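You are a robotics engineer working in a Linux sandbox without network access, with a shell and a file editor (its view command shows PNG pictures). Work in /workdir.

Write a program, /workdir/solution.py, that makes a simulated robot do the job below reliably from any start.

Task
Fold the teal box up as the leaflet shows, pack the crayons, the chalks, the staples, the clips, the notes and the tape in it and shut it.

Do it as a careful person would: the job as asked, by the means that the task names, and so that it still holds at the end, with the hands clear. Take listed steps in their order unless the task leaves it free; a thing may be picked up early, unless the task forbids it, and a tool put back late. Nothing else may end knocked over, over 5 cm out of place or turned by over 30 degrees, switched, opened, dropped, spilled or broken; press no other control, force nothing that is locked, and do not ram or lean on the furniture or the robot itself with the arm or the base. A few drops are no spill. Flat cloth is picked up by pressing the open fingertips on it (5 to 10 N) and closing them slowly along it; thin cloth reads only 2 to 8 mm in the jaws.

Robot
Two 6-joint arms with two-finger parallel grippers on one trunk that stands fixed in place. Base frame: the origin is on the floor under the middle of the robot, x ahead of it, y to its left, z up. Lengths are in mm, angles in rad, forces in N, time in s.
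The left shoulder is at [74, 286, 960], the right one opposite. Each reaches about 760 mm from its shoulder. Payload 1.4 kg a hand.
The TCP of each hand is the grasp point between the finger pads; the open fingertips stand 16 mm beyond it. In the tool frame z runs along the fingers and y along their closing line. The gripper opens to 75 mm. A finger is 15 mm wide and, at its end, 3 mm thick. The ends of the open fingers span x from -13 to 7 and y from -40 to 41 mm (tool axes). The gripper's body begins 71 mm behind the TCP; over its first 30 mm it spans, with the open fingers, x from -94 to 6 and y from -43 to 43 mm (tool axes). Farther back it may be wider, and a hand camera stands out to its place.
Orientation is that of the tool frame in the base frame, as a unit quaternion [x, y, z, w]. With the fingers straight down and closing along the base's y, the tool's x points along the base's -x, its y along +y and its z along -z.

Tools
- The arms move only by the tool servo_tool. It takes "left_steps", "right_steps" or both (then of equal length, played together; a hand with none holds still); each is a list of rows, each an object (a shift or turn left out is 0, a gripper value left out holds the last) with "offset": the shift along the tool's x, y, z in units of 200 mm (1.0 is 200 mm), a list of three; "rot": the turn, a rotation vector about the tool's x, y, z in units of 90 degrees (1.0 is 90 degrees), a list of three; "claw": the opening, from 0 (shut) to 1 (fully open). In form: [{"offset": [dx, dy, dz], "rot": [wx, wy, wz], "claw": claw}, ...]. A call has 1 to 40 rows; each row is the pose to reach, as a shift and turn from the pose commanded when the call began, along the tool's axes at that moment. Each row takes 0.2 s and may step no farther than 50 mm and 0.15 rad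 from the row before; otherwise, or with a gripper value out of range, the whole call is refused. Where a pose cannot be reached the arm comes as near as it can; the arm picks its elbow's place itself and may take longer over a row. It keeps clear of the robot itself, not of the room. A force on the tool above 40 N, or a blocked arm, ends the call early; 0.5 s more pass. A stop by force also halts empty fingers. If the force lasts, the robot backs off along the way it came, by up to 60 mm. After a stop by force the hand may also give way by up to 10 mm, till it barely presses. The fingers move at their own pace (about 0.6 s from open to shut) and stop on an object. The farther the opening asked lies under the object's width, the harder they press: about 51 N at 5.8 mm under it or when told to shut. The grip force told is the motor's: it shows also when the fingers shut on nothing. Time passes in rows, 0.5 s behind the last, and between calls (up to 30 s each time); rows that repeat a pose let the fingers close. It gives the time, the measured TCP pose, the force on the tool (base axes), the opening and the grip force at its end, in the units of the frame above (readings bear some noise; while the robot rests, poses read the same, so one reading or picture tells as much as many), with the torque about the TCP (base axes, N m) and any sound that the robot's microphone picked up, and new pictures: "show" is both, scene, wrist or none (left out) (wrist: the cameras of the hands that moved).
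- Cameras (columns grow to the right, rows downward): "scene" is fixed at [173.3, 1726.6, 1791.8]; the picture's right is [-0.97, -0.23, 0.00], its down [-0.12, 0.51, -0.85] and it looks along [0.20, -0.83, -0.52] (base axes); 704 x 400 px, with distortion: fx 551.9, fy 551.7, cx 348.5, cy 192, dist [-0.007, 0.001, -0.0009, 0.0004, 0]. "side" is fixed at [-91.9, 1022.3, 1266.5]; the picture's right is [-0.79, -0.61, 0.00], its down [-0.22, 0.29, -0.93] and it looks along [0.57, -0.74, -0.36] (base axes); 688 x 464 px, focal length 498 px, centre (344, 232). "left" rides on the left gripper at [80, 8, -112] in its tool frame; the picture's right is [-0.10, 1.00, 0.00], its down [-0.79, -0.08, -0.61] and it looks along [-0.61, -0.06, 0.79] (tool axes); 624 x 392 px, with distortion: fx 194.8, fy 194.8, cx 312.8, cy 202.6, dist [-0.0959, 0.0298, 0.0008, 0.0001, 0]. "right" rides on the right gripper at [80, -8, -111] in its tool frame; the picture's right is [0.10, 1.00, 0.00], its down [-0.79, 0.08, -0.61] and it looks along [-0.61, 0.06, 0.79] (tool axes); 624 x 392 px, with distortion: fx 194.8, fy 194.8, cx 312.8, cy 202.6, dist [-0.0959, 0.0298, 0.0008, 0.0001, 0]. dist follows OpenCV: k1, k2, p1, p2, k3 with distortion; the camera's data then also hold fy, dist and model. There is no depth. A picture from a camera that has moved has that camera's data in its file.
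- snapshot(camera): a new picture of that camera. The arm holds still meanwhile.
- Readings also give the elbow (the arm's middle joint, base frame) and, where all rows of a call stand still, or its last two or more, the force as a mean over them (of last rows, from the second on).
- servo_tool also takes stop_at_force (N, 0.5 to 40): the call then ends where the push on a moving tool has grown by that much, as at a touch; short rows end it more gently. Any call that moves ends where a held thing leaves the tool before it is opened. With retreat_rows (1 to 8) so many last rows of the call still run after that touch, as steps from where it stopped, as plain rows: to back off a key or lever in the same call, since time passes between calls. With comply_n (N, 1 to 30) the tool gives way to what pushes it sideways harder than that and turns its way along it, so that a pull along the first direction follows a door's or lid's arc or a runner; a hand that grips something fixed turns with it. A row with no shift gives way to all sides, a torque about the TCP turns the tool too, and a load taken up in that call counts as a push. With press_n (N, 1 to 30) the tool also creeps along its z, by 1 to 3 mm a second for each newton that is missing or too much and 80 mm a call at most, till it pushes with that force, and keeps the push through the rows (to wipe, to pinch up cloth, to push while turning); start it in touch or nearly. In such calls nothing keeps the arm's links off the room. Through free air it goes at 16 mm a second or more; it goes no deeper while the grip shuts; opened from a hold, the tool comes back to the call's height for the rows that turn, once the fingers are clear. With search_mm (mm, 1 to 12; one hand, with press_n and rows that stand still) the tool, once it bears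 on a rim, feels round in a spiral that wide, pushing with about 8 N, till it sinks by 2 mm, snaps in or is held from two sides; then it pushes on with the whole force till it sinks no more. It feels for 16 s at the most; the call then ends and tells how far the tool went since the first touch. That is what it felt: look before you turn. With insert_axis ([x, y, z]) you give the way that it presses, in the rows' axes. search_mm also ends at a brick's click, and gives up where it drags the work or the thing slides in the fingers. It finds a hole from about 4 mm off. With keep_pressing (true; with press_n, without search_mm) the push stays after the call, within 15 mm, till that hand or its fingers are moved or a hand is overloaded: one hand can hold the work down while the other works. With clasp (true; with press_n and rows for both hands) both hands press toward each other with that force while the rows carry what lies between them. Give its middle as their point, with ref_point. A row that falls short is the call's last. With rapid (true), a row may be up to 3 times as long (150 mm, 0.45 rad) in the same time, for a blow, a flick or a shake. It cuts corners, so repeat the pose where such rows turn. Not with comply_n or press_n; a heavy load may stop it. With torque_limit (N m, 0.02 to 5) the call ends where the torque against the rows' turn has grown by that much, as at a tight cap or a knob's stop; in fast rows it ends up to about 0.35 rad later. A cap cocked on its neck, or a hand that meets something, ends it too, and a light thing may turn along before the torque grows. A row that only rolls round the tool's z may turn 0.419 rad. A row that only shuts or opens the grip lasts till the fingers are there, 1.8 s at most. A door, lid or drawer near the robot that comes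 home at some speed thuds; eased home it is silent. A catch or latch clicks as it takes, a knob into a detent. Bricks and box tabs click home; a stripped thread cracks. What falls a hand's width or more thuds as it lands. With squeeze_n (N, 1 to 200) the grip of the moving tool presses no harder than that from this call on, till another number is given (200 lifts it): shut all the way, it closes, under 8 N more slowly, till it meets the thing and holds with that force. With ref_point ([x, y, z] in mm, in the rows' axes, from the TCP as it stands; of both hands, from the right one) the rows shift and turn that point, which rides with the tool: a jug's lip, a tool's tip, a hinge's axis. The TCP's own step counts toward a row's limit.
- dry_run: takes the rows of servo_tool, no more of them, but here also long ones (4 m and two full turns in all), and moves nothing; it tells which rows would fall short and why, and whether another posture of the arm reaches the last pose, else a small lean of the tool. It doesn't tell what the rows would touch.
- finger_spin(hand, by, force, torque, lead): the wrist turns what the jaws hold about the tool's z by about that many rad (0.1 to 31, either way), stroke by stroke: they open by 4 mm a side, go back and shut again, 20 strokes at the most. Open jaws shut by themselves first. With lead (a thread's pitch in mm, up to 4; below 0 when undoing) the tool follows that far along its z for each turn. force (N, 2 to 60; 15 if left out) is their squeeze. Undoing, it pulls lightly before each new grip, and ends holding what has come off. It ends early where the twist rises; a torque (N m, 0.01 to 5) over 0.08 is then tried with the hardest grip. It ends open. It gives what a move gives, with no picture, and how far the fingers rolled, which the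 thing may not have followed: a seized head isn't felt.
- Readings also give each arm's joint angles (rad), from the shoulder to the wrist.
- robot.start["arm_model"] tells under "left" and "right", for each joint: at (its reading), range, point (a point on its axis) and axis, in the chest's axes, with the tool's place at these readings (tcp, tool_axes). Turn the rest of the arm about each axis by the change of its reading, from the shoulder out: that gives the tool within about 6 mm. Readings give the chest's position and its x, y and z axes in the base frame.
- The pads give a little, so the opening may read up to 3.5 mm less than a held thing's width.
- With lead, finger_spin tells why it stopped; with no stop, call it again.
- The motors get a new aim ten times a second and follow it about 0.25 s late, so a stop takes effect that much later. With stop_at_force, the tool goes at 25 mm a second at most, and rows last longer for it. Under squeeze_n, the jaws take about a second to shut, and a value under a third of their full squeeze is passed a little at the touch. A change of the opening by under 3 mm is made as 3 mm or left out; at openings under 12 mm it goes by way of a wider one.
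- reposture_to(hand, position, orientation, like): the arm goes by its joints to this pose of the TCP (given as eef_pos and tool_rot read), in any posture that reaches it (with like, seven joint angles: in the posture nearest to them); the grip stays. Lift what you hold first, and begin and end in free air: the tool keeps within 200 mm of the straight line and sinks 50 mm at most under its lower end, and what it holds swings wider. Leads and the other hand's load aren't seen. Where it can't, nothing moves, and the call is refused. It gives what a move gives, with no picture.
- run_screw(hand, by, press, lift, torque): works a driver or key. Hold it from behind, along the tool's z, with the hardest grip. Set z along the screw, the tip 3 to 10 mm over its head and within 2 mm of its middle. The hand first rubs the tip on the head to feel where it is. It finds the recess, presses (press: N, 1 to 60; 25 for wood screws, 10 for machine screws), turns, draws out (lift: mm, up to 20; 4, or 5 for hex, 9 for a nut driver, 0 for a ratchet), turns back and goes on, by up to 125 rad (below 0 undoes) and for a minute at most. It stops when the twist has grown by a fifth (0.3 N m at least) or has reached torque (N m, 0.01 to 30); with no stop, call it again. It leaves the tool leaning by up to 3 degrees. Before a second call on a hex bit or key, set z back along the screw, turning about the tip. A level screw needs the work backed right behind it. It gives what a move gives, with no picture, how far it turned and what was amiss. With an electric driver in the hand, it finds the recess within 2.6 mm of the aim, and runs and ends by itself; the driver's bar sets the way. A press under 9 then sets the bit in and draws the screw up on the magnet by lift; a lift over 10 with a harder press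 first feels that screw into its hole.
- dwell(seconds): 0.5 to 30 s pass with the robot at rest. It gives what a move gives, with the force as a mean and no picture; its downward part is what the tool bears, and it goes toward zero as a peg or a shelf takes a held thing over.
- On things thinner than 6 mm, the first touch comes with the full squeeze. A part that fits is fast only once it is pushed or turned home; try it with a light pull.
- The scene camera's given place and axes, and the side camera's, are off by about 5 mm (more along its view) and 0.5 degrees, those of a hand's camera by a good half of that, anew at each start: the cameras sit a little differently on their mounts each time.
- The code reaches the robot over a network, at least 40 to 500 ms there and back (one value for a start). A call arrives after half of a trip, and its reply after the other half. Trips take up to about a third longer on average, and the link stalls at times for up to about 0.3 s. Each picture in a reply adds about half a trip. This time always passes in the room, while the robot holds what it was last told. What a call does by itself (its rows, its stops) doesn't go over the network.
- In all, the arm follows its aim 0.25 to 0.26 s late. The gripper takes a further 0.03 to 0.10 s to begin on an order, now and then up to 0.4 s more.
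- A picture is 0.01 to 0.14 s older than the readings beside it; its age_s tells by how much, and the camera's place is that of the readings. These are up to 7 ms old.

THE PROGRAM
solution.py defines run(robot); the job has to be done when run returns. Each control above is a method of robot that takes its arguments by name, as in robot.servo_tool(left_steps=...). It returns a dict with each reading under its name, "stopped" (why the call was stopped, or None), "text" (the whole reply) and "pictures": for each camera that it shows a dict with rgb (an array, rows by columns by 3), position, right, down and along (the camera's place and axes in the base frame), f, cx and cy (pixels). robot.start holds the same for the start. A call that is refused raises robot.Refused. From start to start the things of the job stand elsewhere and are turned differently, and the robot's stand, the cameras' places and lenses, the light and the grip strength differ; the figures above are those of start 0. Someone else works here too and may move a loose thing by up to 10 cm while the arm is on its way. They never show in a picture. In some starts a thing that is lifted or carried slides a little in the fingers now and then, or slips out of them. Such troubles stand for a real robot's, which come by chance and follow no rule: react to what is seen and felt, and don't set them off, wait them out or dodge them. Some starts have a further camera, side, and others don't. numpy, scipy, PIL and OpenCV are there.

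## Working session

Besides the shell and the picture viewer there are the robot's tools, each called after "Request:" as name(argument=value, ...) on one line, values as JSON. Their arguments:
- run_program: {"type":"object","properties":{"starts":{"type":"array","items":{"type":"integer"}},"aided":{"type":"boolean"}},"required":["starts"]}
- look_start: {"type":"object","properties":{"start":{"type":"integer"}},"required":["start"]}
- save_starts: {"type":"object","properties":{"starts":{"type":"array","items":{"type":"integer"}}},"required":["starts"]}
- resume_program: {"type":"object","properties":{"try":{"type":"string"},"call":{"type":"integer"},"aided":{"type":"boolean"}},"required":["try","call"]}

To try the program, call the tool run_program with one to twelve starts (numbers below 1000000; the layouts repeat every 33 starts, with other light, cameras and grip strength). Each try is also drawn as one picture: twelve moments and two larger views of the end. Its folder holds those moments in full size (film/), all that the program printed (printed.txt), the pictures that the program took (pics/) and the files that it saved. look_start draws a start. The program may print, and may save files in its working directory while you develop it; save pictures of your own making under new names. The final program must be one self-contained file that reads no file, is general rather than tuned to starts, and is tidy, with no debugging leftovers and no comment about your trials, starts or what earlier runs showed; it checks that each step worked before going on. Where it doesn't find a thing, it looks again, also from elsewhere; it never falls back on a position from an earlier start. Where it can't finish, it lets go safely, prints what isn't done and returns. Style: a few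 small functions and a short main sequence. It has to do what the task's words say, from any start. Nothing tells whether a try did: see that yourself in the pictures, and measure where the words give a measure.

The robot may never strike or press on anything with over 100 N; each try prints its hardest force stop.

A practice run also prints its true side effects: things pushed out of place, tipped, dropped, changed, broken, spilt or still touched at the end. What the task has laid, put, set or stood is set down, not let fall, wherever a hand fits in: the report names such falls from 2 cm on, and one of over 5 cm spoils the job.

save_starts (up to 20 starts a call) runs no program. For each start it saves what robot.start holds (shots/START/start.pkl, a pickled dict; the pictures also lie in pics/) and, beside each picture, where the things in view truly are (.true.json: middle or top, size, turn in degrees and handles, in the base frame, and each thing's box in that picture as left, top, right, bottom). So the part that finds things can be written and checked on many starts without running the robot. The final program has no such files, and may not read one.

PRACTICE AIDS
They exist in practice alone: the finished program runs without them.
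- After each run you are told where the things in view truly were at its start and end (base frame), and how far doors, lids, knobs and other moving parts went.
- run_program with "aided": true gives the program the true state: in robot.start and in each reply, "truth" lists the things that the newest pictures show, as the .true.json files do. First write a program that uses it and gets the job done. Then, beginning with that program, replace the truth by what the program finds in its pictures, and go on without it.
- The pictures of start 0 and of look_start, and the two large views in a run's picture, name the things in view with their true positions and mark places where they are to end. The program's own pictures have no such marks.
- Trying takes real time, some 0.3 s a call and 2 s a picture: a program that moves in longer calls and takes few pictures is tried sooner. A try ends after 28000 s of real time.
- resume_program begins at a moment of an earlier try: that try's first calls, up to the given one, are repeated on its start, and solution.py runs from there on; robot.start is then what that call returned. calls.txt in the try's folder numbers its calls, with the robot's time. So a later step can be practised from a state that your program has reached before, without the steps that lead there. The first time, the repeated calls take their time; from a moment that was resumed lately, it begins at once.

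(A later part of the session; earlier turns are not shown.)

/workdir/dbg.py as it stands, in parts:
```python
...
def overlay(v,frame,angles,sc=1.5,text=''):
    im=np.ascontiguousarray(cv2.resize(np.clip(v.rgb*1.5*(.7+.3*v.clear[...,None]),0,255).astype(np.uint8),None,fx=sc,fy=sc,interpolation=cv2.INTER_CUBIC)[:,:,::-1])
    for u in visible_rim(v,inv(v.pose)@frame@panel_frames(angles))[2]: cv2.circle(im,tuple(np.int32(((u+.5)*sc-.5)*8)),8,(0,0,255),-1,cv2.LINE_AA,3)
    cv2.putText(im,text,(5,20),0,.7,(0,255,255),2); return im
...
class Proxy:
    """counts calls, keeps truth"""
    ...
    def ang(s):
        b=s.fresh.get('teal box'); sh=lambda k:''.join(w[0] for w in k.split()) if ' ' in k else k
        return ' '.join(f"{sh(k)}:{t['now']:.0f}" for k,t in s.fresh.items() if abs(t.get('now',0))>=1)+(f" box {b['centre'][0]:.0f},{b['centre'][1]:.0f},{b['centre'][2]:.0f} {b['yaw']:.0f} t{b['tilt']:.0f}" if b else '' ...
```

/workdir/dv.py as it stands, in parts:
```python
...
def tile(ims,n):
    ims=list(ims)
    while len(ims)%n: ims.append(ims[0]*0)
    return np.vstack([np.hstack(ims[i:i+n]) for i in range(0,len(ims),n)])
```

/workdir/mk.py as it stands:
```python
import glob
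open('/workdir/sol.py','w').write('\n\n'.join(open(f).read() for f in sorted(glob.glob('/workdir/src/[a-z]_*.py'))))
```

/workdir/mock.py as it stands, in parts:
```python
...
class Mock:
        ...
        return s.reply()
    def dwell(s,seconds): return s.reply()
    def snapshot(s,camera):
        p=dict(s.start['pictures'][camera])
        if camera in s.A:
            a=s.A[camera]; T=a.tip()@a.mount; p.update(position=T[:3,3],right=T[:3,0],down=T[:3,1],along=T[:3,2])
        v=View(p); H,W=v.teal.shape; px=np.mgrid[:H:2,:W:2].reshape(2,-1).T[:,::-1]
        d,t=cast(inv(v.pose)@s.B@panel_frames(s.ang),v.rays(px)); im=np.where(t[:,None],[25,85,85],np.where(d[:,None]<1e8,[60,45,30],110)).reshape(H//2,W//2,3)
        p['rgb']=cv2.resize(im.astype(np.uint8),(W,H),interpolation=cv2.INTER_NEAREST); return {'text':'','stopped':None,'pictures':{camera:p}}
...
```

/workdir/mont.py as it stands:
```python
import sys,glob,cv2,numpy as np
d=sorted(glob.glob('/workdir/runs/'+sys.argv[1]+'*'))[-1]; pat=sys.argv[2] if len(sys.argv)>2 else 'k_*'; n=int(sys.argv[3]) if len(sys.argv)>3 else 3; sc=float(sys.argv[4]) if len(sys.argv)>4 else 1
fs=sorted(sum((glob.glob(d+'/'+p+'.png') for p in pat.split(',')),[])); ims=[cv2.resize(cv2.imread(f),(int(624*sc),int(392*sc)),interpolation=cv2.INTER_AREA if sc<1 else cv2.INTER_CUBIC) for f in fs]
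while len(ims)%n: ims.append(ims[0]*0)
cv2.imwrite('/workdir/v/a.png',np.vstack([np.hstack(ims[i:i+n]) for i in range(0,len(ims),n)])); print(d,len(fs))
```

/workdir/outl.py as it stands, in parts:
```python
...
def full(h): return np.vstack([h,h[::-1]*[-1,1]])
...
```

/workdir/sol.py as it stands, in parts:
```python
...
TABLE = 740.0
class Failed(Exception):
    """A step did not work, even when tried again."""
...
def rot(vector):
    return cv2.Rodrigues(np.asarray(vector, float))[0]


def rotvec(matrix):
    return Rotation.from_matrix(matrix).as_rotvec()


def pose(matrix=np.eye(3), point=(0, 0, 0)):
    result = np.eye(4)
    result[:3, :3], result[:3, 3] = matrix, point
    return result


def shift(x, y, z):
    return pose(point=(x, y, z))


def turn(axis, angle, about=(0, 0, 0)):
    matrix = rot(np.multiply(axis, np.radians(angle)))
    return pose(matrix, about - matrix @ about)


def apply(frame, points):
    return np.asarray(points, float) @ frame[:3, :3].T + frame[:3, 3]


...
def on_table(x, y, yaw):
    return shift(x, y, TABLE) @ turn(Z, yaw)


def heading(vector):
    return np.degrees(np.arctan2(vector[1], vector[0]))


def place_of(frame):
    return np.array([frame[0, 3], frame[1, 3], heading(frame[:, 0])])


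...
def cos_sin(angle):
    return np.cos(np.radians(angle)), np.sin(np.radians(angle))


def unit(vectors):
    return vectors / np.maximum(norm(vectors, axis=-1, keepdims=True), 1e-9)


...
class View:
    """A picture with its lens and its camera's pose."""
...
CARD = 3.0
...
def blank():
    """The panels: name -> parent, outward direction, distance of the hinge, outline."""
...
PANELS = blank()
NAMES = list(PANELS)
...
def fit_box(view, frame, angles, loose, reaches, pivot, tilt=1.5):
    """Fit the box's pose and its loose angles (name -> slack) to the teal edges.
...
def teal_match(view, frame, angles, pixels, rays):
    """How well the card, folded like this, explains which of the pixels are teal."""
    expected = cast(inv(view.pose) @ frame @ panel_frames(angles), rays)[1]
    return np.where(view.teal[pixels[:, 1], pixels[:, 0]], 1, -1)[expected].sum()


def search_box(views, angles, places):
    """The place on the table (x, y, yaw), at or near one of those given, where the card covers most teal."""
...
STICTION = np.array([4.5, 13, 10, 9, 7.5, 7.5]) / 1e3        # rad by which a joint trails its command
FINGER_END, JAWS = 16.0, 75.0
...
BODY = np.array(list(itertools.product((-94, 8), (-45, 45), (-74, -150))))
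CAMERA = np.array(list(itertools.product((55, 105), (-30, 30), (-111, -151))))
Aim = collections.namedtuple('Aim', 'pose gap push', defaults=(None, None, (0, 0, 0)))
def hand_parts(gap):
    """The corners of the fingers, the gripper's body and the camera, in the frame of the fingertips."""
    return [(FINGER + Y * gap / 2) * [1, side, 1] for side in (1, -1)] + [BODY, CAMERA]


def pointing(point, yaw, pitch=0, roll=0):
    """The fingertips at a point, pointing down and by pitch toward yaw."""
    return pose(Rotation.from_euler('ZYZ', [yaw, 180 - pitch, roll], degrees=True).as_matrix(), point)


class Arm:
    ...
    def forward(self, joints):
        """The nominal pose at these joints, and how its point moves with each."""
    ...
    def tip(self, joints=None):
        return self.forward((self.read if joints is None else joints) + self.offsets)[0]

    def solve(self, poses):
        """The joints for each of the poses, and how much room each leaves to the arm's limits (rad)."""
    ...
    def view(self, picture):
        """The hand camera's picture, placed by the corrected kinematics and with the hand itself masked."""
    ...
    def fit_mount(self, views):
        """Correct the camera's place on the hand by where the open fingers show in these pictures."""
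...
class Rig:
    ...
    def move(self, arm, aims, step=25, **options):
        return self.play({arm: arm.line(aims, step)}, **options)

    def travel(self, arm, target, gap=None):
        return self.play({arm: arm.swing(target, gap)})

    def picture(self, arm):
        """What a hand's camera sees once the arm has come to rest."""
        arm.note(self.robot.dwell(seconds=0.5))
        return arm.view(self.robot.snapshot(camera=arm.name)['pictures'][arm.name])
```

Request:
run_program(starts=[15,21], aided=true)

```text
start 15: the program ran to its end; ended at 101 s after 50 calls; force stops 0; side effects: none; picture: runs/024_start15/film.png
truly, at the start (base frame, mm): teal box middle [409.0, 184.0, 741.0], turned -99.0 degrees; crayons middle [448.0, -168.0, 761.0], turned 40.0 degrees; teal box inside top [410.0, 183.0, 743.0], turned -99.0 degrees; chalks middle [532.0, -97.0, 761.0], turned 40.0 degrees; staples middle [504.0, -235.0, 760.0], turned 40.0 degrees; clips middle [589.0, -165.0, 761.0], turned 40.0 degrees; notes middle [561.0, -303.0, 761.0], turned 40.0 degrees; tape middle [645.0, -232.0, 761.0], turned 40.0 degrees; teal box right front ear middle [290.0, 73.0, 741.0], turned to -0.0 degrees (shut 90.0, open 0.0); teal box right side middle [387.0, 56.0, 741.0], turned to 0.0 degrees (shut 90.0, open 0.0); teal box front wall middle [313.0, 200.0, 741.0], turned to -0.0 degrees (shut 90.0, open 0.0); teal box wall top middle [288.0, 204.0, 741.0], turned to -0.0 degrees (shut 90.0, open 0.0); teal box inner wall middle [263.0, 208.0, 741.0], turned to -0.0 degrees (shut 90.0, open 0.0); teal box right back ear middle [482.0, 41.0, 741.0], turned to 0.0 degrees (shut 90.0, open 0.0); teal box back wall middle [504.0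, 168.0, 741.0], turned to -0.0 degrees (shut 90.0, open 0.0); teal box left front ear middle [332.0, 327.0, 741.0], turned to -0.0 degrees (shut 90.0, open 0.0)
truly, at the end (base frame, mm): teal box middle [409.0, 184.0, 741.0], turned -99.0 degrees; crayons middle [448.0, -168.0, 761.0], turned 40.0 degrees; teal box inside top [410.0, 183.0, 743.0], turned -99.0 degrees; chalks middle [532.0, -97.0, 761.0], turned 40.0 degrees; staples middle [504.0, -235.0, 760.0], turned 40.0 degrees; clips middle [589.0, -165.0, 761.0], turned 40.0 degrees; notes middle [561.0, -303.0, 761.0], turned 40.0 degrees; tape middle [645.0, -232.0, 761.0], turned 40.0 degrees; teal box left front ear middle [332.0, 327.0, 741.0], turned to -0.0 degrees (shut 90.0, open 0.0); yellow t-shirt middle [452.0, -796.0, 766.0], its own corners (two of the hem, then the upper outer ends) [[470.0, -804.0, 741.0], [436.0, -745.0, 741.0], [414.0, -709.0, 745.0], [518.0, -869.0, 741.0]], the middle of its top edge [452.0, -681.0, 741.0], 24% lying open; teal box left side middle [430.0, 311.0, 741.0], turned to 0.0 degrees (shut 90.0, open 0.0); teal box inner wall middle [263.0, 208.0, 741.0], turned to -0.0 degrees (shut 90.0, open 0.0); teal box wall top middle [288.0, 204.0, 741.0], turned to -0.0 degrees (shut 90.0, open 0.0); teal box front wall middle [313.0, 200.0, 741.0], turned to -0.0 degrees (shut 90.0, open 0.0); teal box left back ear middle [525.0, 295.0, 741.0], turned to 0.0 degrees (shut 90.0, open 0.0)
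truly, parts that move: teal box right front ear turns from 90 (shut) to 0 (open) degrees: -0 at the start, -0 to -0 on the way, -0 at the end; teal box right side turns from 90 (shut) to 0 (open) degrees: 0 at the start, 0 to 0 on the way, 0 at the end; teal box front wall turns from 90 (shut) to 0 (open) degrees: -0 at the start, -0 to -0 on the way, -0 at the end; teal box wall top turns from 90 (shut) to 0 (open) degrees: -0 at the start, -0 to -0 on the way, -0 at the end; teal box inner wall turns from 90 (shut) to 0 (open) degrees: -0 at the start, -0 to -0 on the way, -0 at the end; teal box right back ear turns from 90 (shut) to 0 (open) degrees: 0 at the start, 0 to 0 on the way, 0 at the end; teal box back wall turns from 90 (shut) to 0 (open) degrees: -0 at the start, -0 to -0 on the way, -0 at the end; teal box left front ear turns from 90 (shut) to 0 (open) degrees: -0 at the start, -0 to -0 on the way, -0 at the end
[409.  169.6 261.3] 0.7104305028915405  box 409,184,741 -99 t0
left 0.87 [0.1 0.2 0.1 0.9 0.3 0.3] [-3.3 -3.7  3.  -2.5 -5.2 -3. ] 0.7
left 0.81 [0.1 0.1 0.  0.3 0.3 0.2] [-0.8  4.7 -2.8 -1.8 -1.2 -1.6] 1.3
left 0.83 [0.1 0.1 0.1 0.6 0.2 0.2] [ -1.8   1.6   1.3 -10.2  -5.2  -2.2] 1.7
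left 0.87 [0.1 0.1 0.1 0.5 0.2 0.3] [ 1.3 -4.8  1.2 -5.8  3.8 -2.8] 2.2
left 0.81 [0.2 0.3 0.1 0.9 0.4 0.3] [ 1.7 -4.4 -0.  -1.9  6.8  0. ] 1.7
left 0.86 [0.1 0.1 0.1 0.4 0.4 0.5] [-0.4 -3.4  6.2 -5.5 -4.3 -0.2] 0.9
left 0.83 [0.1 0.2 0.1 0.5 0.4 0.4] [-1.1 -7.2 -3.1  0.1 -4.1  0.2] 3.4
left 0.87 [0.1 0.2 0.1 0.9 0.3 0.3] [-2.3 -2.7 -2.  -2.5  1.8 -2. ] 2.4
[ 3.2  5.1 -5. ]
right 0.86 [0.1 0.1 0.1 0.6 0.5 0.3] [ -5.3   8.  -22.1  23.8  10.8  -2. ] 5.7
right 0.85 [0.1 0.1 0.1 0.3 0.5 0.3] [ -4.1   7.9 -11.3   8.9  -4.3   2.2] 2.3
right 0.84 [0.1 0.1 0.1 0.6 0.2 0.2] [-1.1 -6.3  1.9 -5.1 -6.4 -0.9] 3.7
right 0.89 [0.1 0.1 0.1 0.5 0.2 0.2] [ -0.4   5.6 -11.8   7.1   3.7   3.7] 0.9
right 0.85 [0.1 0.2 0.1 0.2 0.3 0.3] [ -2.3   7.3 -38.4  11.7   1.8  -0. ] 7.8
right 0.85 [0.1 0.2 0.1 0.6 0.3 0.3] [-0.9 -3.6 -4.   3.7 -1.6  0.7] 2.9
right 0.91 [0.1 0.2 0.1 0.6 0.5 0.5] [-1.8 -5.4 10.6  2.4 -6.4 -1.6] 2.6
right 0.87 [0.1 0.1 0.1 0.6 0.5 0.3] [-0.3 -2.   5.9  6.8  3.8 -2. ] 3.1
[-1.4  1.3 -1. ]
dict_keys(['stopped', 'text', 'time_s', 'left_eef_pos', 'left_tool_rot', 'left_wrist_force', 'left_torque', 'left_opening', 'left_gripper_force', 'left_joint angles', 'left_elbow', 'right_eef_pos', 'right_tool_rot', 'right_wrist_force', 'right_torque', 'right_opening', 'right_gripper_force', 'right_joint angles', 'right_elbow', "right joints allow a turn about the tool's z of", 'chest position', 'chest axes', 'truth', 'pictures'])

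start 21: the program ran to its end; ended at 99 s after 50 calls; force stops 0; side effects: none; picture: runs/024_start21/film.png
truly, at the start (base frame, mm): teal box middle [435.0, 138.0, 741.0], turned -99.0 degrees; crayons middle [475.0, -75.0, 761.0], turned -4.0 degrees; teal box inside top [437.0, 137.0, 743.0], turned -99.0 degrees; chalks middle [585.0, -82.0, 761.0], turned -4.0 degrees; staples middle [469.0, -162.0, 760.0], turned -4.0 degrees; clips middle [579.0, -170.0, 761.0], turned -4.0 degrees; notes middle [463.0, -250.0, 761.0], turned -4.0 degrees; tape middle [573.0, -257.0, 761.0], turned -4.0 degrees; teal box inner wall middle [289.0, 161.0, 741.0], turned to 0.0 degrees (shut 90.0, open 0.0); teal box right front ear middle [316.0, 26.0, 741.0], turned to -0.0 degrees (shut 90.0, open 0.0); teal box wall top middle [314.0, 157.0, 741.0], turned to -0.0 degrees (shut 90.0, open 0.0); teal box front wall middle [340.0, 153.0, 741.0], turned to -0.0 degrees (shut 90.0, open 0.0); teal box right side middle [414.0, 10.0, 741.0], turned to 0.0 degrees (shut 90.0, open 0.0); teal box left front ear middle [358.0, 281.0, 741.0], turned to -0.0 degrees (shut 90.0, open 0.0); teal box left side middle [456.0, 265.0, 741.0], turned to 0.0 degrees (shut 90.0, open 0.0); teal box right back ear middle [509.0, -5.0, 741.0], turned to 0.0 degrees (shut 90.0, open 0.0)
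truly, at the end (base frame, mm): teal box middle [435.0, 138.0, 741.0], turned -99.0 degrees; crayons middle [475.0, -75.0, 761.0], turned -4.0 degrees; teal box inside top [437.0, 137.0, 743.0], turned -99.0 degrees; chalks middle [585.0, -82.0, 761.0], turned -4.0 degrees; staples middle [469.0, -162.0, 760.0], turned -4.0 degrees; clips middle [579.0, -170.0, 761.0], turned -4.0 degrees; notes middle [463.0, -250.0, 761.0], turned -4.0 degrees; tape middle [573.0, -257.0, 761.0], turned -4.0 degrees; teal box left front ear middle [358.0, 281.0, 741.0], turned to -0.0 degrees (shut 90.0, open 0.0); teal box left side middle [456.0, 265.0, 741.0], turned to 0.0 degrees (shut 90.0, open 0.0); yellow t-shirt middle [352.0, -846.0, 766.0], its own corners (two of the hem, then the upper outer ends) [[370.0, -854.0, 741.0], [336.0, -795.0, 741.0], [314.0, -759.0, 745.0], [418.0, -919.0, 741.0]], the middle of its top edge [352.0, -731.0, 741.0], 24% lying open; teal box inner wall middle [289.0, 161.0, 741.0], turned to 0.0 degrees (shut 90.0, open 0.0); teal box wall top middle [314.0, 157.0, 741.0], turned to -0.0 degrees (shut 90.0, open 0.0); teal box front wall middle [340.0, 153.0, 741.0], turned to -0.0 degrees (shut 90.0, open 0.0); leaflet middle [648.0, 504.0, 873.0], turned -91.0 degrees
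truly, parts that move: teal box inner wall turns from 90 (shut) to 0 (open) degrees: 0 at the start, 0 to 0 on the way, 0 at the end; teal box right front ear turns from 90 (shut) to 0 (open) degrees: -0 at the start, -0 to -0 on the way, -0 at the end; teal box wall top turns from 90 (shut) to 0 (open) degrees: -0 at the start, -0 to -0 on the way, -0 at the end; teal box front wall turns from 90 (shut) to 0 (open) degrees: -0 at the start, -0 to -0 on the way, -0 at the end; teal box right side turns from 90 (shut) to 0 (open) degrees: 0 at the start, 0 to 0 on the way, 0 at the end; teal box left front ear turns from 90 (shut) to 0 (open) degrees: -0 at the start, -0 to -0 on the way, -0 at the end; teal box left side turns from 90 (shut) to 0 (open) degrees: 0 at the start, 0 to 0 on the way, 0 at the end; teal box right back ear turns from 90 (shut) to 0 (open) degrees: 0 at the start, 0 to 0 on the way, 0 at the end
[447.7 142.4 260.8] 0.7650028467178345  box 435,138,741 -99 t0
left 0.86 [0.1 0.2 0.1 0.9 0.4 0.3] [-3.  -4.8  5.1 -4.4 -2.2 -3. ] 1.2
left 0.85 [0.1 0.1 0.  0.2 0.3 0.2] [-0.9 -0.6 -3.7  6.4 -1.1 -3. ] 1.1
left 0.85 [0.1 0.1 0.1 0.6 0.2 0.2] [ 0.9  2.1  1.3 -4.9  0.5 -0. ] 0.8
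left 0.88 [0.1 0.2 0.1 0.6 0.2 0.4] [ -1.4   4.6 -10.    3.9   0.1  -2.6] 2.2
left 0.81 [0.1 0.2 0.1 0.5 0.3 0.3] [ 0.  -2.5  4.3 -0.2  1.8 -2. ] 1.2
left 0.87 [0.1 0.2 0.1 0.5 0.4 0.5] [ 1.9  1.7 -2.8  5.4 -1.7  3. ] 1.1
left 0.82 [0.1 0.2 0.1 0.6 0.5 0.3] [-0.8 -6.6  3.8  1.2 -2.3  0.5] 1.5
left 0.85 [0.1 0.2 0.1 0.9 0.4 0.3] [-1.  -2.8  1.1 -4.4  1.8  2. ] 1.5
[ 4.9  2.1 -2.8]
right 0.86 [0.1 0.2 0.1 1.  0.7 0.3] [ -1.7  15.2 -25.8  23.1  11.8  -5. ] 4.3
right 0.85 [0.1 0.1 0.1 0.3 0.4 0.2] [-1.2 -3.7 -8.2 -6.6 -1.4  1.2] 6.1
right 0.87 [0.1 0.1 0.1 0.6 0.3 0.2] [-0.6 -4.8  3.5 -8.2 -2.5 -1.9] 2.8
right 0.87 [0.1 0.1 0.1 0.6 0.2 0.2] [ 2.9 -1.6  6.5 -5.1  4.9 -3.2] 1.3
right 0.85 [0.1 0.1 0.  0.2 0.3 0.3] [ 1.3 -1.7  1.9 -6.3  3.8  2. ] 1.5
right 0.87 [0.1 0.2 0.1 0.7 0.3 0.3] [ 0.5 -2.8 -3.9  2.9 -1.6 -1.5] 2.6
right 0.83 [0.1 0.2 0.1 0.6 0.5 0.4] [-2.8  1.1  3.9  7.7 -2.5 -3.1] 3.8
right 0.86 [0.1 0.2 0.1 0.9 0.7 0.3] [ 3.3 -4.8  2.2 -2.9  3.8  2. ] 2.7
[-1.3  2.7  2.2]
dict_keys(['stopped', 'text', 'time_s', 'left_eef_pos', 'left_tool_rot', 'left_wrist_force', 'left_torque', 'left_opening', 'left_gripper_force', 'left_joint angles', 'left_elbow', 'right_eef_pos', 'right_tool_rot', 'right_wrist_force', 'right_torque', 'right_opening', 'right_gripper_force', 'right_joint angles', 'right_elbow', "right joints allow a turn about the tool's z of", 'chest position', 'chest axes', 'truth', 'pictures'])
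```

```bash
cd /workdir; cat > t1.py <<'E'
from dbg import *
for s in (15,21):
    o=pickle.load(open(f'runs/024_start{s}/cal.pkl','rb')); b=o['truth']; p0=np.r_[b['centre'][:2],b['yaw']]
    def grav(a,q):
        # lever arms of the hand's weight
        T,J=a.forward(q); c=apply(T,[-20,0,-130]); fr=np.eye(4); out=[]
        for axis,pivot,angle in zip(a.axes,a.pivots,np.degrees(q-a.rest)):
            out.append(-np.cross(fr[:3,:3]@axis,c-apply(fr,pivot))[2]); fr=fr@turn(axis,angle,pivot)
        return np.array(out)/1000
    def run(name,use,show=False):
        sig=np.tile(np.r_[[.05]*6,np.array([.05,.05,.05,.1,.1,.1])*(use[0]+1e-5),np.full(6,.01)*(use[1]+1e-5),np.full(3,.005)*(use[2]+1e-5),np.full(6,.02)*(use[3]+1e-5),np.full(3,2)*(use[4]+1e-5)],2)
        def res(x,raw=False):
            r=[]; B=on_table(*(p0+x[-4:-1]))@shift(0,0,x[-1])
            for i,h in enumerate(('left','right')):
                a,D=o[h]; y=x[30*i:30*i+30]*sig[:30]
                for q,qa,lead,C,sp,sh in D:
                    T=a.forward(q+y[:6]+y[6:12]*grav(a,q)+y[12:18]*lead/STICTION+y[21:27]*(q-D[0][0]))[0]@shift(*y[27:30])@pose(rot(y[18:21]),(0,0,0)); Tv=B@C@inv(a.mount)
                    r.append(np.r_[T[:3,3]-Tv[:3,3],rotvec(T[:3,:3]@Tv[:3,:3].T)*200])
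            return np.array(r) if raw else np.r_[np.ravel(r),x[:60],x[-1]/3]
        r=least_squares(res,np.zeros(64)); R=res(r.x,True); print(s,name,R.std(0).round(2),'box',r.x[-4:])
        if show:
            for i in (0,1): print('   ',(r.x[:60]*sig)[30*i:30*i+27]*1000)
    run('off',(0,0,0,0,0),1); run('off+mrot',(0,0,1,0,0)); run('+sag',(1,0,1,0,0),1); run('+back',(0,1,1,0,0)); run('+scale',(0,0,1,1,0)); run('+mt',(0,0,1,0,1)); run('sag+back',(1,1,1,0,0),1)
E
python3 t1.py
```

```text
15 off [1.  1.  0.6 0.8 0.8 0.5] box [-10.1   8.3   0.7   2.3]
    [-21.  -26.1  22.9  38.2   6.1  -7.1   0.   -0.    0.    0.   -0.    0.   -0.   -0.   -0.   -0.    0.   -0.    0.   -0.    0.   -0.    0.    0.   -0.   -0.   -0. ]
    [ 26.3   5.7 -13.4  18.4  21.1  39.4  -0.   -0.   -0.    0.    0.   -0.   -0.   -0.    0.   -0.    0.   -0.   -0.   -0.   -0.    0.   -0.    0.   -0.    0.   -0. ]
15 off+mrot [1.  1.  0.6 0.4 0.5 0.5] box [-10.1   7.9   0.7   1.8]
15 +sag [0.9 0.9 0.5 0.5 0.4 0.5] box [-10.    7.8   0.7   2.1]
    [-19.2 -29.1  15.4  42.8   7.7  -4.7  -0.   25.6   5.7  70.4 -84.4   6.5  -0.    0.   -0.   -0.    0.   -0.    2.1  -7.4   1.4  -0.    0.    0.   -0.    0.   -0. ]
    [ 26.   13.1 -16.2  20.6  22.1  40.8   0.  -11.1  -1.8  42.1  -1.7   7.5  -0.   -0.    0.   -0.    0.   -0.   -1.3  -3.4  -0.9  -0.    0.    0.   -0.    0.   -0. ]
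15 +back [0.8 0.8 0.4 0.5 0.4 0.4] box [-7.8  6.8  0.6  1.2]
15 +scale [0.7 0.9 0.5 0.4 0.6 0.4] box [-9.5  7.8  0.7  2.3]
15 +mt [0.8 0.8 0.5 0.4 0.5 0.5] box [-9.9  7.3  0.6  2.4]
15 sag+back [0.7 0.7 0.4 0.5 0.4 0.4] box [-7.5  6.6  0.5  1.6]
    [-19.6 -15.5   4.4  43.3   7.2  -7.3  -0.   15.    6.4  62.3 -79.5  -3.6  -2.7  -0.3  -0.2  -0.5  -0.3  -1.3   2.1  -7.2   0.4   0.    0.   -0.    0.   -0.   -0. ]
    [ 21.3   6.2 -19.7  21.2  20.7  37.4   0.    8.4  -2.5  33.5  42.1  -1.9  -1.5  -0.8   0.   -0.3   1.3  -0.8  -1.3  -3.2  -0.1  -0.    0.   -0.    0.    0.   -0. ]
21 off [1.2 0.9 0.7 0.8 1.1 0.6] box [ 10.5 -11.3  -1.9   1.5]
    [  16.7  -14.1   -0.1  -52.6  -54.3 -136.9    0.     0.    -0.     0.    -0.    -0.    -0.     0.    -0.    -0.     0.    -0.     0.    -0.     0.     0.    -0.     0.    -0.     0.    -0. ]
    [-17.3   2.3  -1.7  12.8  45.7 -19.6  -0.   -0.    0.   -0.    0.   -0.   -0.   -0.    0.    0.    0.   -0.   -0.   -0.   -0.   -0.   -0.    0.   -0.    0.   -0. ]
21 off+mrot [1.2 0.9 0.6 0.4 0.4 0.6] box [ 10.4 -12.8  -2.    0.9]
21 +sag [1.1 0.8 0.5 0.3 0.4 0.6] box [ 10.7 -12.8  -2.    0.9]
    [  20.5  -14.2   -7.6  -50.3  -52.1 -132.1   -0.    16.4    4.3   51.6  -99.6   -3.4   -0.     0.    -0.    -0.     0.    -0.     2.4   -4.5    4.     0.     0.    -0.     0.    -0.     0. ]
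    [-18.7   2.7 -14.8  19.2  48.  -16.9  -0.    6.6  24.2  62.2 -57.2  18.2  -0.   -0.    0.    0.    0.   -0.   -2.6  -9.9  -1.2  -0.   -0.    0.   -0.   -0.   -0. ]
21 +back [0.8 0.8 0.5 0.3 0.3 0.4] box [ 11.4 -12.8  -2.    0.1]
21 +scale [0.9 0.8 0.5 0.3 0.5 0.5] box [ 11.2 -12.9  -2.    1.1]
21 +mt [0.8 0.7 0.4 0.4 0.4 0.6] box [  9.9 -13.1  -2.1   1.1]
21 sag+back [0.7 0.6 0.4 0.2 0.4 0.4] box [ 11.8 -13.2  -2.    0.4]
    [  19.6   -3.6  -10.9  -50.9  -52.5 -133.8   -0.    -0.3   -0.2   53.5  -94.7  -12.6   -1.6    0.1   -0.8   -0.7    0.3   -1.4    2.2   -4.3    3.    -0.     0.     0.    -0.    -0.     0. ]
    [-20.2   2.8 -16.8  18.9  47.2 -19.9   0.   12.2  20.1  65.1  -3.3   1.   -2.2  -0.3   0.5   0.6   0.6  -1.2  -2.5  -9.4   0.2   0.   -0.    0.   -0.   -0.    0. ]
```

```bash
cd /workdir; cat runs/021_start15/solution.py; cut -c1-200 runs/021_start15/printed.txt
```

```text
import sys; sys.path.insert(0,'/workdir')
from xl import *
def run(robot):
    w=begin(robot,('018_start15',18))
    w.go(right=[(w.aim('right',(300,-60,150),15),0)])
    u=np.array([-1.,0,0]); d=np.zeros(3); hg=np.array([-106.5,0,1.5])
    def G(lean,gap,up=0): return jaw(np.array([-97,-20,3+up])-d,u,lean,-1,0,-gap)
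    for S,P,rapid in ((16,12,0),(24,18,0),(11,10,0),(20,16,1)):
        w.go(left=[(G(3,60,50),.8),(G(3,60,12),.8),(G(3,60,10),.8),(G(3,60,10),.8)],show='wrist'); w.rebox(); d[:]=w.see('left'); d[2]=0
        w.go(left=[(G(3,60,4),.8),(G(3,60),.8),(G(3,60),.8,(0,0,-P))],step=4,tag='down',show='wrist'); w.see('left')
        w.go(left=[(G(3,56),0,(0,0,-P)),(G(3,55),0,(0,0,-P))]+[(G(3,55),0,(0,0,-P))]*4,squeeze_n=S,tag='sq',show='wrist')
        r=w.go(left=[(G(l,54),0,(0,0,-P)) for l in ((-4,-11,-18,-25,-32,-39) if not rapid else (-39,))],step=25,tag=f'rot',show='wrist',**({'rapid':True} if rapid else {})); print(w.B[:3,:3].T@r['left_torque']*1000)
        if w.T['left side']['now']>10: break
        w.go(left=[(G(-39,54),0),(G(-30,54,40),0)],tag='off',show='wrist',fstep=4); w.rebox()
   see [-128.1  -40.    15.9] [0.6 3.2 4.1] 0.08 122
21 down l [-127.   -18.8   -1.4] F[ 1.2  0.9 11.3] o60.1 {} [([434.0, 179.0, 741.0], -98.0, 0)]
   see [-126.3  -16.     3.1] [0.7 2.7 4.5] 0.06 106
22 sq l [-128.9  -18.3   -0.5] F[-2.7  2.7 10.7] o45.6 {'left side': 1} [([434.0, 178.0, 741.0], -99.0, 0)]
23 rot l [-112.   -22.2    7.3] F[-1.7  0.1  7.9] o23.9 {} [([433.0, 176.0, 741.0], -98.0, 0)]
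[-90.5  -2.6 -50. ]
24 off l [-120.6  -24.3   57.1] F[ 0.4  1.8 -1.8] o0.0 {} [([433.0, 178.0, 741.0], -98.0, 0)]
   see [-125.   -19.7   13.7] [1.8 2.9 1.7] 0.12 117
26 down l [-128.6  -24.9   -2.7] F[ 0.5  2.6 17.8] o60.1 {} [([433.0, 178.0, 741.0], -98.0, 0)]
   see [-126.1  -20.2    4.1] [2.5 4.7 6.9] 0.09 108
27 sq l [-128.8  -23.6   -2.5] F[-2.3 -0.7 15.7] o41.5 {'left side': 1} [([433.0, 176.0, 742.0], -98.0, 0)]
28 rot l [-118.7  -23.5   12.6] F[-3.6 -1.4 17.6] o38.4 {'left side': 41} [([433.0, 176.0, 741.0], -98.0, 0)]
[ -62.8 -271.4   50. ]
```

```bash
cd /workdir/src; cat > e_look.py <<'E'
# ---------------------------------------------------------------- looking at the box

class Job(Rig):
    """The rig with what is known of the box and its surroundings."""

    def __init__(self, robot):
        super().__init__(robot)
        self.frame = None
        self.angles = dict.fromkeys(NAMES, 0.0)

    def local(self, arm):
        """An arm's fingertips in the box frame."""
        return inv(self.frame) @ arm.tip()

    def aims(self, poses, gap=None, down=0):
        return [Aim(self.frame @ local, gap, -down * Z) for local in poses]

    def from_shoulder(self, arm, point, pitch=0, roll=0):
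        """The pose in the box frame at a point of it, leaning away from the arm's shoulder."""
        return pointing(point, heading(point - apply(inv(self.frame), arm.shoulder)), pitch, roll)


def measure(job, arm, view, guesses=({},), tilt=1.0):
    """Update the box's pose and angles from a view, trying each guess at the angles; tells whether it showed."""
    pixels = np.argwhere(view.clear[::3, ::3])[:, ::-1] * 3
    rays, pivot, start = view.rays(pixels), job.local(arm)[:3, 3], place_of(job.frame)
    for attempt in range(2):
        fits = []
        for guess in guesses:
            angles = {**job.angles, **guess}
            loose = {**{name: 3 for name in NAMES if angles[name] > 4}, **dict.fromkeys(guess, 15)}
            place = start
            if attempt:
                around = itertools.product(range(-120, 121, 30), range(-120, 121, 30), range(-36, 37, 12))
                place = search_box([view], angles, start + np.array(list(around)))[0]
            fits.append(fit_box(view, on_table(*place), angles, loose, (24, 16, 8, 4, 2), pivot, tilt))
        frame, angles, spread, share = max(fits, key=lambda fit: teal_match(view, *fit[:2], pixels, rays))
        if share > 0.6 and spread[3:6].max() < 3:
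            job.frame, job.angles = frame, angles
            return True
    return False


def overview(job, arm, guesses=({},), tilt=1.0):
    """Look at the whole box from above, from one place after another till it shows."""
    for point, pitch, roll in (((0, 0, 170), 15, 0), ((0, 0, 250), 25, 50), ((0, 0, 250), 25, -50)):
        job.travel(arm, job.frame @ job.from_shoulder(arm, np.array(point), pitch, roll))
        if measure(job, arm, job.picture(arm), guesses, tilt):
            return
    raise Failed('the box was lost from sight')


def look(job, arm, guesses=({},)):
    """Measure the box from where the hand is, or else from above; tells by how much it was off there."""
    here, before = arm.goal, job.frame
    if not measure(job, arm, job.picture(arm), guesses):
        job.move(arm, [Aim(shift(0, 0, 80) @ here)])
        overview(job, arm, guesses)
        job.travel(arm, shift(0, 0, 80) @ here)
        return np.inf
    return norm(apply(job.frame @ inv(before), here[:3, 3]) - here[:3, 3])


def park(job, arm):
    side = np.sign(arm.shoulder[1])
    job.travel(arm, pointing(arm.shoulder + [210, 90 * side, -20], 20 * side))


def find_blank(job):
    """Find the flat blank in the first pictures, or else in new ones from above the table."""
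    pictures = job.robot.start['pictures']
    views = [arm.view(pictures[arm.name]) for arm in job.arms]
    views += [View(picture) for name, picture in pictures.items() if name not in ('left', 'right')]
    places = list(itertools.product(range(250, 650, 50), range(-400, 500, 50), range(0, 360, 20)))
    for yaw in (-25, 0, -50, None):
        place, cover = search_box(views, job.angles, places)
        if cover > 0.4:
            job.frame = on_table(*place)
            return
        if yaw is not None:
            job.travel(job.left, pointing(job.left.shoulder + apply(turn(Z, yaw), [330, 0, 40]), yaw, 25))
            views = [job.picture(job.left)]
    raise Failed('the box was not found')


def calibrate(job):
    """Learn both cameras' mounts and both arms' joint offsets from pictures of the flat blank."""
    seen = []
    for arm, side in zip(job.arms, (1, -1)):
        views = []
        for back, height, pitch, roll in ((0, 170, 15, 0), (20, 110, 10, 60), (0, 100, 40, 10), (60, 120, 10, -60)):
            point = Z * height + back * unit(apply(inv(job.frame), arm.shoulder) * [1, 1, 0])
            job.travel(arm, job.frame @ job.from_shoulder(arm, point, pitch, roll * side), JAWS)
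            views.append(job.picture(arm))
            if measure(job, arm, views[-1], tilt=4):
                seen.append((arm, arm.read, inv(job.frame) @ views[-1].pose, place_of(job.frame)))
                job.frame = on_table(*place_of(job.frame))
        arm.fit_mount(views)
        park(job, arm)
    if any(sum(sight[0] is arm for sight in seen) < 2 for arm in job.arms):
        return False

    def misses(x):
        job.left.offsets, job.right.offsets = x[:6] / 20, x[6:12] / 20
        pairs = [(arm.tip(read), on_table(*x[12:]) @ camera @ inv(arm.mount)) for arm, read, camera, _ in seen]
        return np.concatenate([x[:12]] + [np.r_[(a - b)[:3, 3], 200 * rotvec(a[:3, :3] @ b[:3, :3].T)] for a, b in pairs])

    best = least_squares(misses, np.r_[np.zeros(12), seen[0][3]], loss='soft_l1', f_scale=2).x
    job.frame, worst = on_table(*best[12:]), abs(misses(best)[12:]).max()
    for arm in job.arms:
        arm.goal = arm.tip(arm.joints)
    return worst < 6
E
cat > f_fold.py <<'E'
# ---------------------------------------------------------------- creasing a flap with one hand

def clearance(poses, gap):
    """How far the hand's body stays above the table in each of the poses."""
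    corners = np.vstack([BODY, CAMERA] + [finger[4:] for finger in hand_parts(gap)[:2]])
    return (poses[..., 2:3, :3] @ corners.T + poses[..., 2:3, 3:]).min((-1, -2)) - TABLE


class Crease:
    """A way for the jaws to stand across a hinge: one finger on the flat card, the other beyond the flap's edge."""

    def __init__(self, name, along, flip, pitch):
        _, self.outward, distance, outline = PANELS[name]
        self.length = max(np.dot(outline, self.outward[:2])) - distance
        if name == 'wall top':
            self.length = 169 - distance
        self.hinge = self.outward * distance + abs(np.cross(Z, self.outward)) * along
        self.name, self.flip, self.pitch = name, flip, pitch

    def pose(self, inside, lean, gap, height=0):
        """The inner fingertip this far inside the hinge, the hand leaning inward over it."""
        cos, sin = cos_sin(lean)
        span, across = self.outward * cos + Z * sin, self.flip * np.cross(self.outward, Z)
        along = self.outward * sin - Z * cos
        axes = np.array([across, np.cross(along, across), along]).T @ turn(Y, -self.pitch)[:3, :3]
        corner = axes[:, 0] * (5 if self.pitch > 0 else -7 if self.pitch < 0 else 0)
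        return pose(axes, self.hinge - self.outward * inside + Z * (CARD + height) + span * gap / 2 - corner)

    def stance(self, inside, angle, most):
        """The lean and the gap at which the outer finger holds the flap at this angle."""
        cos, sin = cos_sin(angle)
        edge = np.array([inside + self.length * cos, self.length * sin - CARD / 2])
        face = edge - 9 * np.array([cos, sin]) + CARD / 2 * np.array([sin, -cos])
        lean = np.clip(min(heading(edge) - np.degrees(np.arcsin(min(10 / norm(edge), 1))), heading(face)), -3, most)
        span = np.array(cos_sin(lean))
        crossing = (inside * sin + CARD) / np.sin(np.radians(angle - lean)) if angle > 90 + lean else 0
        return lean, max(edge @ span, crossing)


def choose_crease(arm, frame, name, spots, most):
    """The way to stand across a hinge that suits the arm best, and its cost."""
    ways = [Crease(name, along, flip, pitch) for along in spots for flip in (1, -1) for pitch in range(-20, 46, 5)]
    poses = frame @ np.array([[way.pose(20, lean, 50) for lean in (-3, most / 2, most)] for way in ways])
    room = arm.solve(poses)[1].min(1)
    costs = (np.array([abs(way.pitch) for way in ways]) + 40 * np.maximum(0.3 - room, 0)
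             + 1e3 * np.maximum(0.08 - room, 0) + 10 * np.maximum(10 - clearance(poses, 50).min(1), 0))
    return ways[costs.argmin()], costs.min()


def hover(job, arm, local, gap, height=60):
    """Bring the hand over a pose in the box frame and measure the box from there till it stays put."""
    for _ in range(4):
        job.travel(arm, job.frame @ shift(0, 0, height) @ local, gap)
        if look(job, arm) < 12:
            return
    raise Failed('the box does not lie still')


def pry(job, arm, way):
    """Break a flat flap's crease: nip its cut edge against the finger on the card and rock the hand inward."""
    gap, press = way.length + 14.5, 18
    hover(job, arm, way.pose(9, -3, gap), gap, 40)
    job.move(arm, job.aims([way.pose(9, -3, gap, 10)]))
    job.move(arm, job.aims([way.pose(9, -3, gap)]) + job.aims([way.pose(9, -3, gap)], down=press), step=4)
    job.move(arm, job.aims([way.pose(9, -3, gap - 5)] * 6, 0, press), squeeze_n=24)
    job.move(arm, job.aims([way.pose(9, lean, gap - 6) for lean in np.linspace(4, 39, 6)], 0, press))
    held = arm.opening > way.length - 14
    gap = arm.opening
    job.move(arm, job.aims([way.pose(3, 30, gap)], down=6) + job.aims([way.pose(3, 22, gap)])
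             + job.aims([way.pose(3, 22, gap + 6, 4)], gap + 14) + job.aims([way.pose(3, 15, gap + 6, 45)]))
    return held


def fold_over(job, arm, way, inside, start, end, most):
    """Stand one finger on the card and carry the raised flap over with the other, like a pair of compasses."""
    press, lean, gap = 18, *way.stance(inside, start, most)
    wide = min(gap + 8, JAWS)
    hover(job, arm, way.pose(inside, lean, wide), wide, 40)
    job.move(arm, job.aims([way.pose(inside, lean, wide, 10)]))
    job.move(arm, job.aims([way.pose(inside, lean, wide)]) + job.aims([way.pose(inside, lean, wide)], down=press), step=4)
    job.move(arm, job.aims([way.pose(inside, lean, gap)] * 5, max(gap - 10, 0), press), squeeze_n=13)
    trace(job, arm, 'nip')
    stances = [way.stance(inside, angle, most) for angle in np.linspace(start, end, 18)[1:]]
    for part in (stances[:6], stances[6:11], stances[11:] + stances[-1:] * 3):
        job.move(arm, [Aim(job.frame @ way.pose(inside, lean, gap), max(gap - 6, 0), -press * Z) for lean, gap in part])
        trace(job, arm, f'fold {part[-1][0]:.0f} {part[-1][1]:.0f}')
    back = [way.stance(inside, angle, most) for angle in np.linspace(end, 0.6 * end - 9, 6)]
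    job.move(arm, [Aim(job.frame @ way.pose(inside, lean, gap + 3), gap + 3, -6 * Z) for lean, gap in back])
    lean, gap = back[-1][0], min(back[-1][1] + 16, JAWS)
    job.move(arm, job.aims([way.pose(inside, lean, gap)], gap) + job.aims([way.pose(inside, lean, gap, 6)])
             + job.aims([way.pose(inside, lean, gap) @ shift(0, 0, -45), way.pose(20, 10, gap, 70)]))
E
cat > z_dev.py <<'E'
def trace(*args):
    pass
E
cd ..; python3 mk.py; cat >> dbg.py <<'E'
Job.__getstate__=lambda s:{k:v for k,v in s.__dict__.items() if k!='robot'}
SH=lambda k:''.join(w[0] for w in k.split()) if ' ' in k else k
_fit=sol.fit_box; LAST={}
def fit_box_(*a,**k):
    r=_fit(*a,**k); LAST[id(r[0])]=r; return r
sol.fit_box=fit_box_
_measure=sol.measure
def measure_(job,arm,view,*a,**k):
    before=job.frame; LAST.clear(); ok=_measure(job,arm,view,*a,**k); rb=job.robot; r=LAST.get(id(job.frame)) or list(LAST.values())[-1]
    p=arm.tip()[:3,3]; d=apply(job.frame@inv(before),p)-p
    if VERB[0] or not ok: print(f"{rb.n} see{arm.name[0]} {'ok' if ok else 'BAD'} {r[3]:.2f} d{d}",*[f'{SH(k)}:{v:.0f}' for k,v in r[1].items() if abs(v)>2],'|',rb.ang())
    cv2.imwrite(f'k_{rb.n:03d}_{arm.name}.jpg',overlay(view,r[0],r[1],1,f'{rb.n} see')); pickle.dump((view.pose,np.packbits(view.clear),before,r,dict(rb.T),arm.tip()),open(f'm_{rb.n:03d}.pkl','wb'))
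    return ok
sol.measure=measure=measure_; VERB=[1]
def keep(rb,cam,tag):
    r=rb.snapshot(camera=cam); im=np.ascontiguousarray(np.clip(r['pictures'][cam]['rgb'][:,:,::-1]*1.5,0,255).astype(np.uint8)); cv2.putText(im,f'{rb.n} {tag}',(5,20),0,.7,(0,255,255),2); cv2.imwrite(f'k_{rb.n:03d}_{cam}.jpg',im)
def trace(job,arm,tag,cam=None):
    rb=job.robot
    if TRACE[0]: keep(rb,cam or arm.name,tag)
    print(rb.n,tag,arm.name[0],job.local(arm)[:3,3],'F',arm.force@job.frame[:3,:3],'o',arm.opening,rb.ang() if TRACE[0] else '')
sol.trace=trace; TRACE=[1]
def mark(job,tag=''):
    rb=job.robot; pickle.dump((job,rb.n,rb.T),open(f'st_{rb.n}.pkl','wb')); print(f'== {rb.n} {tag}')
def begin(robot,src=None):
    if not src: return Job(Proxy(robot))
    job,n,T=pickle.load(open(f'/workdir/runs/{src[0]}/st_{src[1]}.pkl','rb')); job.robot=Proxy(robot,n,T)
    if hasattr(robot,'sync'): robot.sync(job)
    return job
E
python3 - <<'E'
s=open('mock.py').read()
s=s.replace("    def dwell(","""    def sync(s,job):
        s.job=job; s.B=job.frame; s.ang=dict(job.angles); s.A={a.name:copy.deepcopy(a) for a in job.arms}
    def dwell(""")
open('mock.py','w').write(s)
E
sed -i "s/p+'.png'/p+'.[pj][np]g'/" mont.py
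cat > solution.py <<'E'
import sys; sys.path.insert(0,'/workdir')
from dbg import *
def run(robot):
    job=begin(robot); find_blank(job); VERB[0]=0; print(calibrate(job),job.left.offsets*1000,job.right.offsets*1000); VERB[0]=1; mark(job,'cal')
    L=job.left
    for name in ('left side','right side'):
        way,cost=choose_crease(L,job.frame,name,(-30,0,30),50); print(way.hinge,way.flip,way.pitch,cost)
        print('pry',pry(job,L,way),L.opening); job.angles[name]=13; mark(job)
        fold_over(job,L,way,24,13,140,50); look(job,L,[{name:a} for a in (10,45,75)]); mark(job)
E
python3 mock.py 15 | cut -c1-150 | tail -30
```

```text
True [ 2.57 -1.06  3.89 -1.24  0.9   4.01] [ 1.18  3.02 -4.66  4.57  0.81 -1.06]
== 26 cal
[-106.5  -30.     0. ] -1 0 0.0
29 seel ok 0.97 d[ 0.5  -0.11  0.18] |  box 409,184,741 -99 t0
pry False 14.0
== 34 
37 seel ok 0.96 d[0.3  0.04 0.24] ls:12 |  box 409,184,741 -99 t0
41 nip l [-113.83  -40.67  -28.62] F [0. 0. 0.] o 58.16024062877871  box 409,184,741 -99 t0
43 fold 28 60 l [-83.13 -36.32 -23.73] F [0. 0. 0.] o 53.96672006250387  box 409,184,741 -99 t0
45 fold 50 46 l [-62.44 -28.9  -41.09] F [0. 0. 0.] o 40.35194835202818  box 409,184,741 -99 t0
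47 fold 50 14 l [-52.2  -28.29 -53.7 ] F [0. 0. 0.] o 8.277835967798485  box 409,184,741 -99 t0
51 seel ok 0.98 d[-0.25 -0.   -0.15] |  box 409,184,741 -99 t0
== 51 
[106.5 -30.    0. ] 1 0 0.0
54 seel ok 0.99 d[-1.05  0.78  1.46] |  box 409,184,741 -99 t0
pry False 14.0
== 59 
62 seel ok 0.98 d[ 0.15 -0.58 -3.05] rs:12 |  box 409,184,741 -99 t0
66 nip l [105.52 -42.58 -36.79] F [0. 0. 0.] o 58.16024062877871  box 409,184,741 -99 t0
68 fold 28 60 l [ 75.62 -49.44 -28.  ] F [0. 0. 0.] o 53.96672006250387  box 409,184,741 -99 t0
70 fold 50 46 l [ 61.31 -44.93 -40.58] F [0. 0. 0.] o 40.35194835202818  box 409,184,741 -99 t0
72 fold 50 14 l [ 51.41 -44.08 -51.51] F [0. 0. 0.] o 8.277835967798485  box 409,184,741 -99 t0
76 seel ok 0.98 d[0.28 0.61 1.57] |  box 409,184,741 -99 t0
== 76 
rows 314
```

Request:
run_program(starts=[15], aided=true)

```text
start 15: the program ran to its end; ended at 136 s after 76 calls; force stops 0; side effects: none; picture: runs/025_start15/film.png
truly, at the start (base frame, mm): teal box middle [409.0, 184.0, 741.0], turned -99.0 degrees; crayons middle [448.0, -168.0, 761.0], turned 40.0 degrees; teal box inside top [410.0, 183.0, 743.0], turned -99.0 degrees; chalks middle [532.0, -97.0, 761.0], turned 40.0 degrees; staples middle [504.0, -235.0, 760.0], turned 40.0 degrees; clips middle [589.0, -165.0, 761.0], turned 40.0 degrees; notes middle [561.0, -303.0, 761.0], turned 40.0 degrees; tape middle [645.0, -232.0, 761.0], turned 40.0 degrees; teal box right front ear middle [290.0, 73.0, 741.0], turned to -0.0 degrees (shut 90.0, open 0.0); teal box right side middle [387.0, 56.0, 741.0], turned to 0.0 degrees (shut 90.0, open 0.0); teal box front wall middle [313.0, 200.0, 741.0], turned to -0.0 degrees (shut 90.0, open 0.0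); teal box wall top middle [288.0, 204.0, 741.0], turned to -0.0 degrees (shut 90.0, open 0.0); teal box inner wall middle [263.0, 208.0, 741.0], turned to -0.0 degrees (shut 90.0, open 0.0); teal box right back ear middle [482.0, 41.0, 741.0], turned to 0.0 degrees (shut 90.0, open 0.0); teal box back wall middle [504.0, 168.0, 741.0], turned to -0.0 degrees (shut 90.0, open 0.0); teal box left front ear middle [332.0, 327.0, 741.0], turned to -0.0 degrees (shut 90.0, open 0.0)
truly, at the end (base frame, mm): teal box middle [420.0, 185.0, 741.0], turned -100.0 degrees; crayons middle [448.0, -168.0, 761.0], turned 40.0 degrees; teal box inside top [422.0, 185.0, 743.0], turned -100.0 degrees; chalks middle [532.0, -97.0, 761.0], turned 40.0 degrees; staples middle [504.0, -235.0, 760.0], turned 40.0 degrees; clips middle [589.0, -165.0, 761.0], turned 40.0 degrees; notes middle [561.0, -303.0, 761.0], turned 40.0 degrees; tape middle [645.0, -232.0, 761.0], turned 40.0 degrees; teal box right side middle [399.0, 62.0, 755.0], turned to 36.4 degrees (shut 90.0, open 0.0); teal box right front ear middle [301.0, 79.0, 755.0], turned to 0.3 degrees (shut 90.0, open 0.0); teal box right back ear middle [494.0, 46.0, 755.0], turned to 0.4 degrees (shut 90.0, open 0.0); teal box front wall middle [325.0, 202.0, 742.0], turned to 0.5 degrees (shut 90.0, open 0.0); teal box wall top middle [299.0, 206.0, 742.0], turned to -0.0 degrees (shut 90.0, open 0.0); teal box inner wall middle [274.0, 210.0, 742.0], turned to -0.0 degrees (shut 90.0, open 0.0); teal box back wall middle [516.0, 168.0, 741.0], turned to 0.0 degrees (shut 90.0, open 0.0); teal box right lid wing middle [588.0, 35.0, 742.0], turned to 0.1 degrees (shut 90.0, open 0.0)
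truly, parts that move: teal box right front ear turns from 90 (shut) to 0 (open) degrees: -0 at the start, -0 to 0.3 on the way, 0.3 at the end; teal box right side turns from 90 (shut) to 0 (open) degrees: 0 at the start, 0 to 67.1 on the way, 36.4 at the end; teal box front wall turns from 90 (shut) to 0 (open) degrees: -0 at the start, -0 to 0.6 on the way, 0.5 at the end; teal box wall top turns from 90 (shut) to 0 (open) degrees: -0 at the start, -0 to -0 on the way, -0 at the end; teal box inner wall turns from 90 (shut) to 0 (open) degrees: -0 at the start, -0 to -0 on the way, -0 at the end; teal box right back ear turns from 90 (shut) to 0 (open) degrees: 0 at the start, 0 to 0.5 on the way, 0.4 at the end; teal box back wall turns from 90 (shut) to 0 (open) degrees: -0 at the start, -0 to 0.2 on the way, 0 at the end; teal box left front ear turns from 90 (shut) to 0 (open) degrees: -0 at the start, -0 to -0 on the way, 0 at the end
True [-18.6 -23.6  31.1  27.8   3.6  -4.7] [27.  -3.5 11.3  3.3 22.9 40.3]
== 26 cal
[-106.5  -30.     0. ] -1 0 0.0
29 seel ok 0.76 d[-1.5 -2.7  0.3] |  box 409,184,741 -99 t0
pry True 53.9
== 34 
37 seel ok 0.73 d[-0.2  0.   0.6] ls:15 | ls:15 box 409,181,742 -99 t0
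41 nip l [-115.8  -31.6    1.5] F [-2.5  0.6 19.1] o 67.0 ls:15 box 409,183,741 -99 t0
43 fold 28 60 l [-108.1  -31.4   16.2] F [-2.7 -2.2 18.1] o 54.6 ls:57 box 410,180,741 -99 t0
45 fold 50 46 l [-102.2  -31.1   20.4] F [-4.9 -1.8 17.7] o 40.0 ls:66 box 410,169,741 -98 t0
47 fold 50 14 l [-100.9  -30.8   20.9] F [-5.5 -1.4 22.7] o 39.4 ls:69 box 410,168,741 -98 t0
51 seel ok 0.79 d[ -2.  -14.   -0.4] ls:37 | ls:37 box 410,167,742 -98 t0
== 51 
[106.5 -30.    0. ] 1 0 0.0
54 seel ok 0.96 d[ 0.6 -3.   2.7] ls:35 |  box 410,167,742 -98 t0
pry True 53.3
== 59 
62 seel ok 0.87 d[1.7 1.7 0.4] rs:14 ls:35 | rs:16 box 412,168,741 -98 t0
66 nip l [116.  -31.1   1.6] F [ 2.7  0.6 17.7] o 67.0 rs:16 box 412,165,741 -98 t0
68 fold 28 60 l [108.8 -32.1  15. ] F [ 3.5 -0.  15. ] o 56.1 rs:60 box 412,165,741 -98 t0
70 fold 50 46 l [102.2 -31.6  17.6] F [ 5.2 -0.2 18.5] o 40.6 rs:64 box 419,180,741 -100 t0
72 fold 50 14 l [101.  -31.6  18.3] F [ 5.2 -2.  20.7] o 39.7 rs:67 box 419,180,741 -100 t0
76 seel ok 0.84 d[ 2.4 19.2 -0.9] rs:38 ls:36 | rs:36 box 420,185,741 -100 t0
== 76
```

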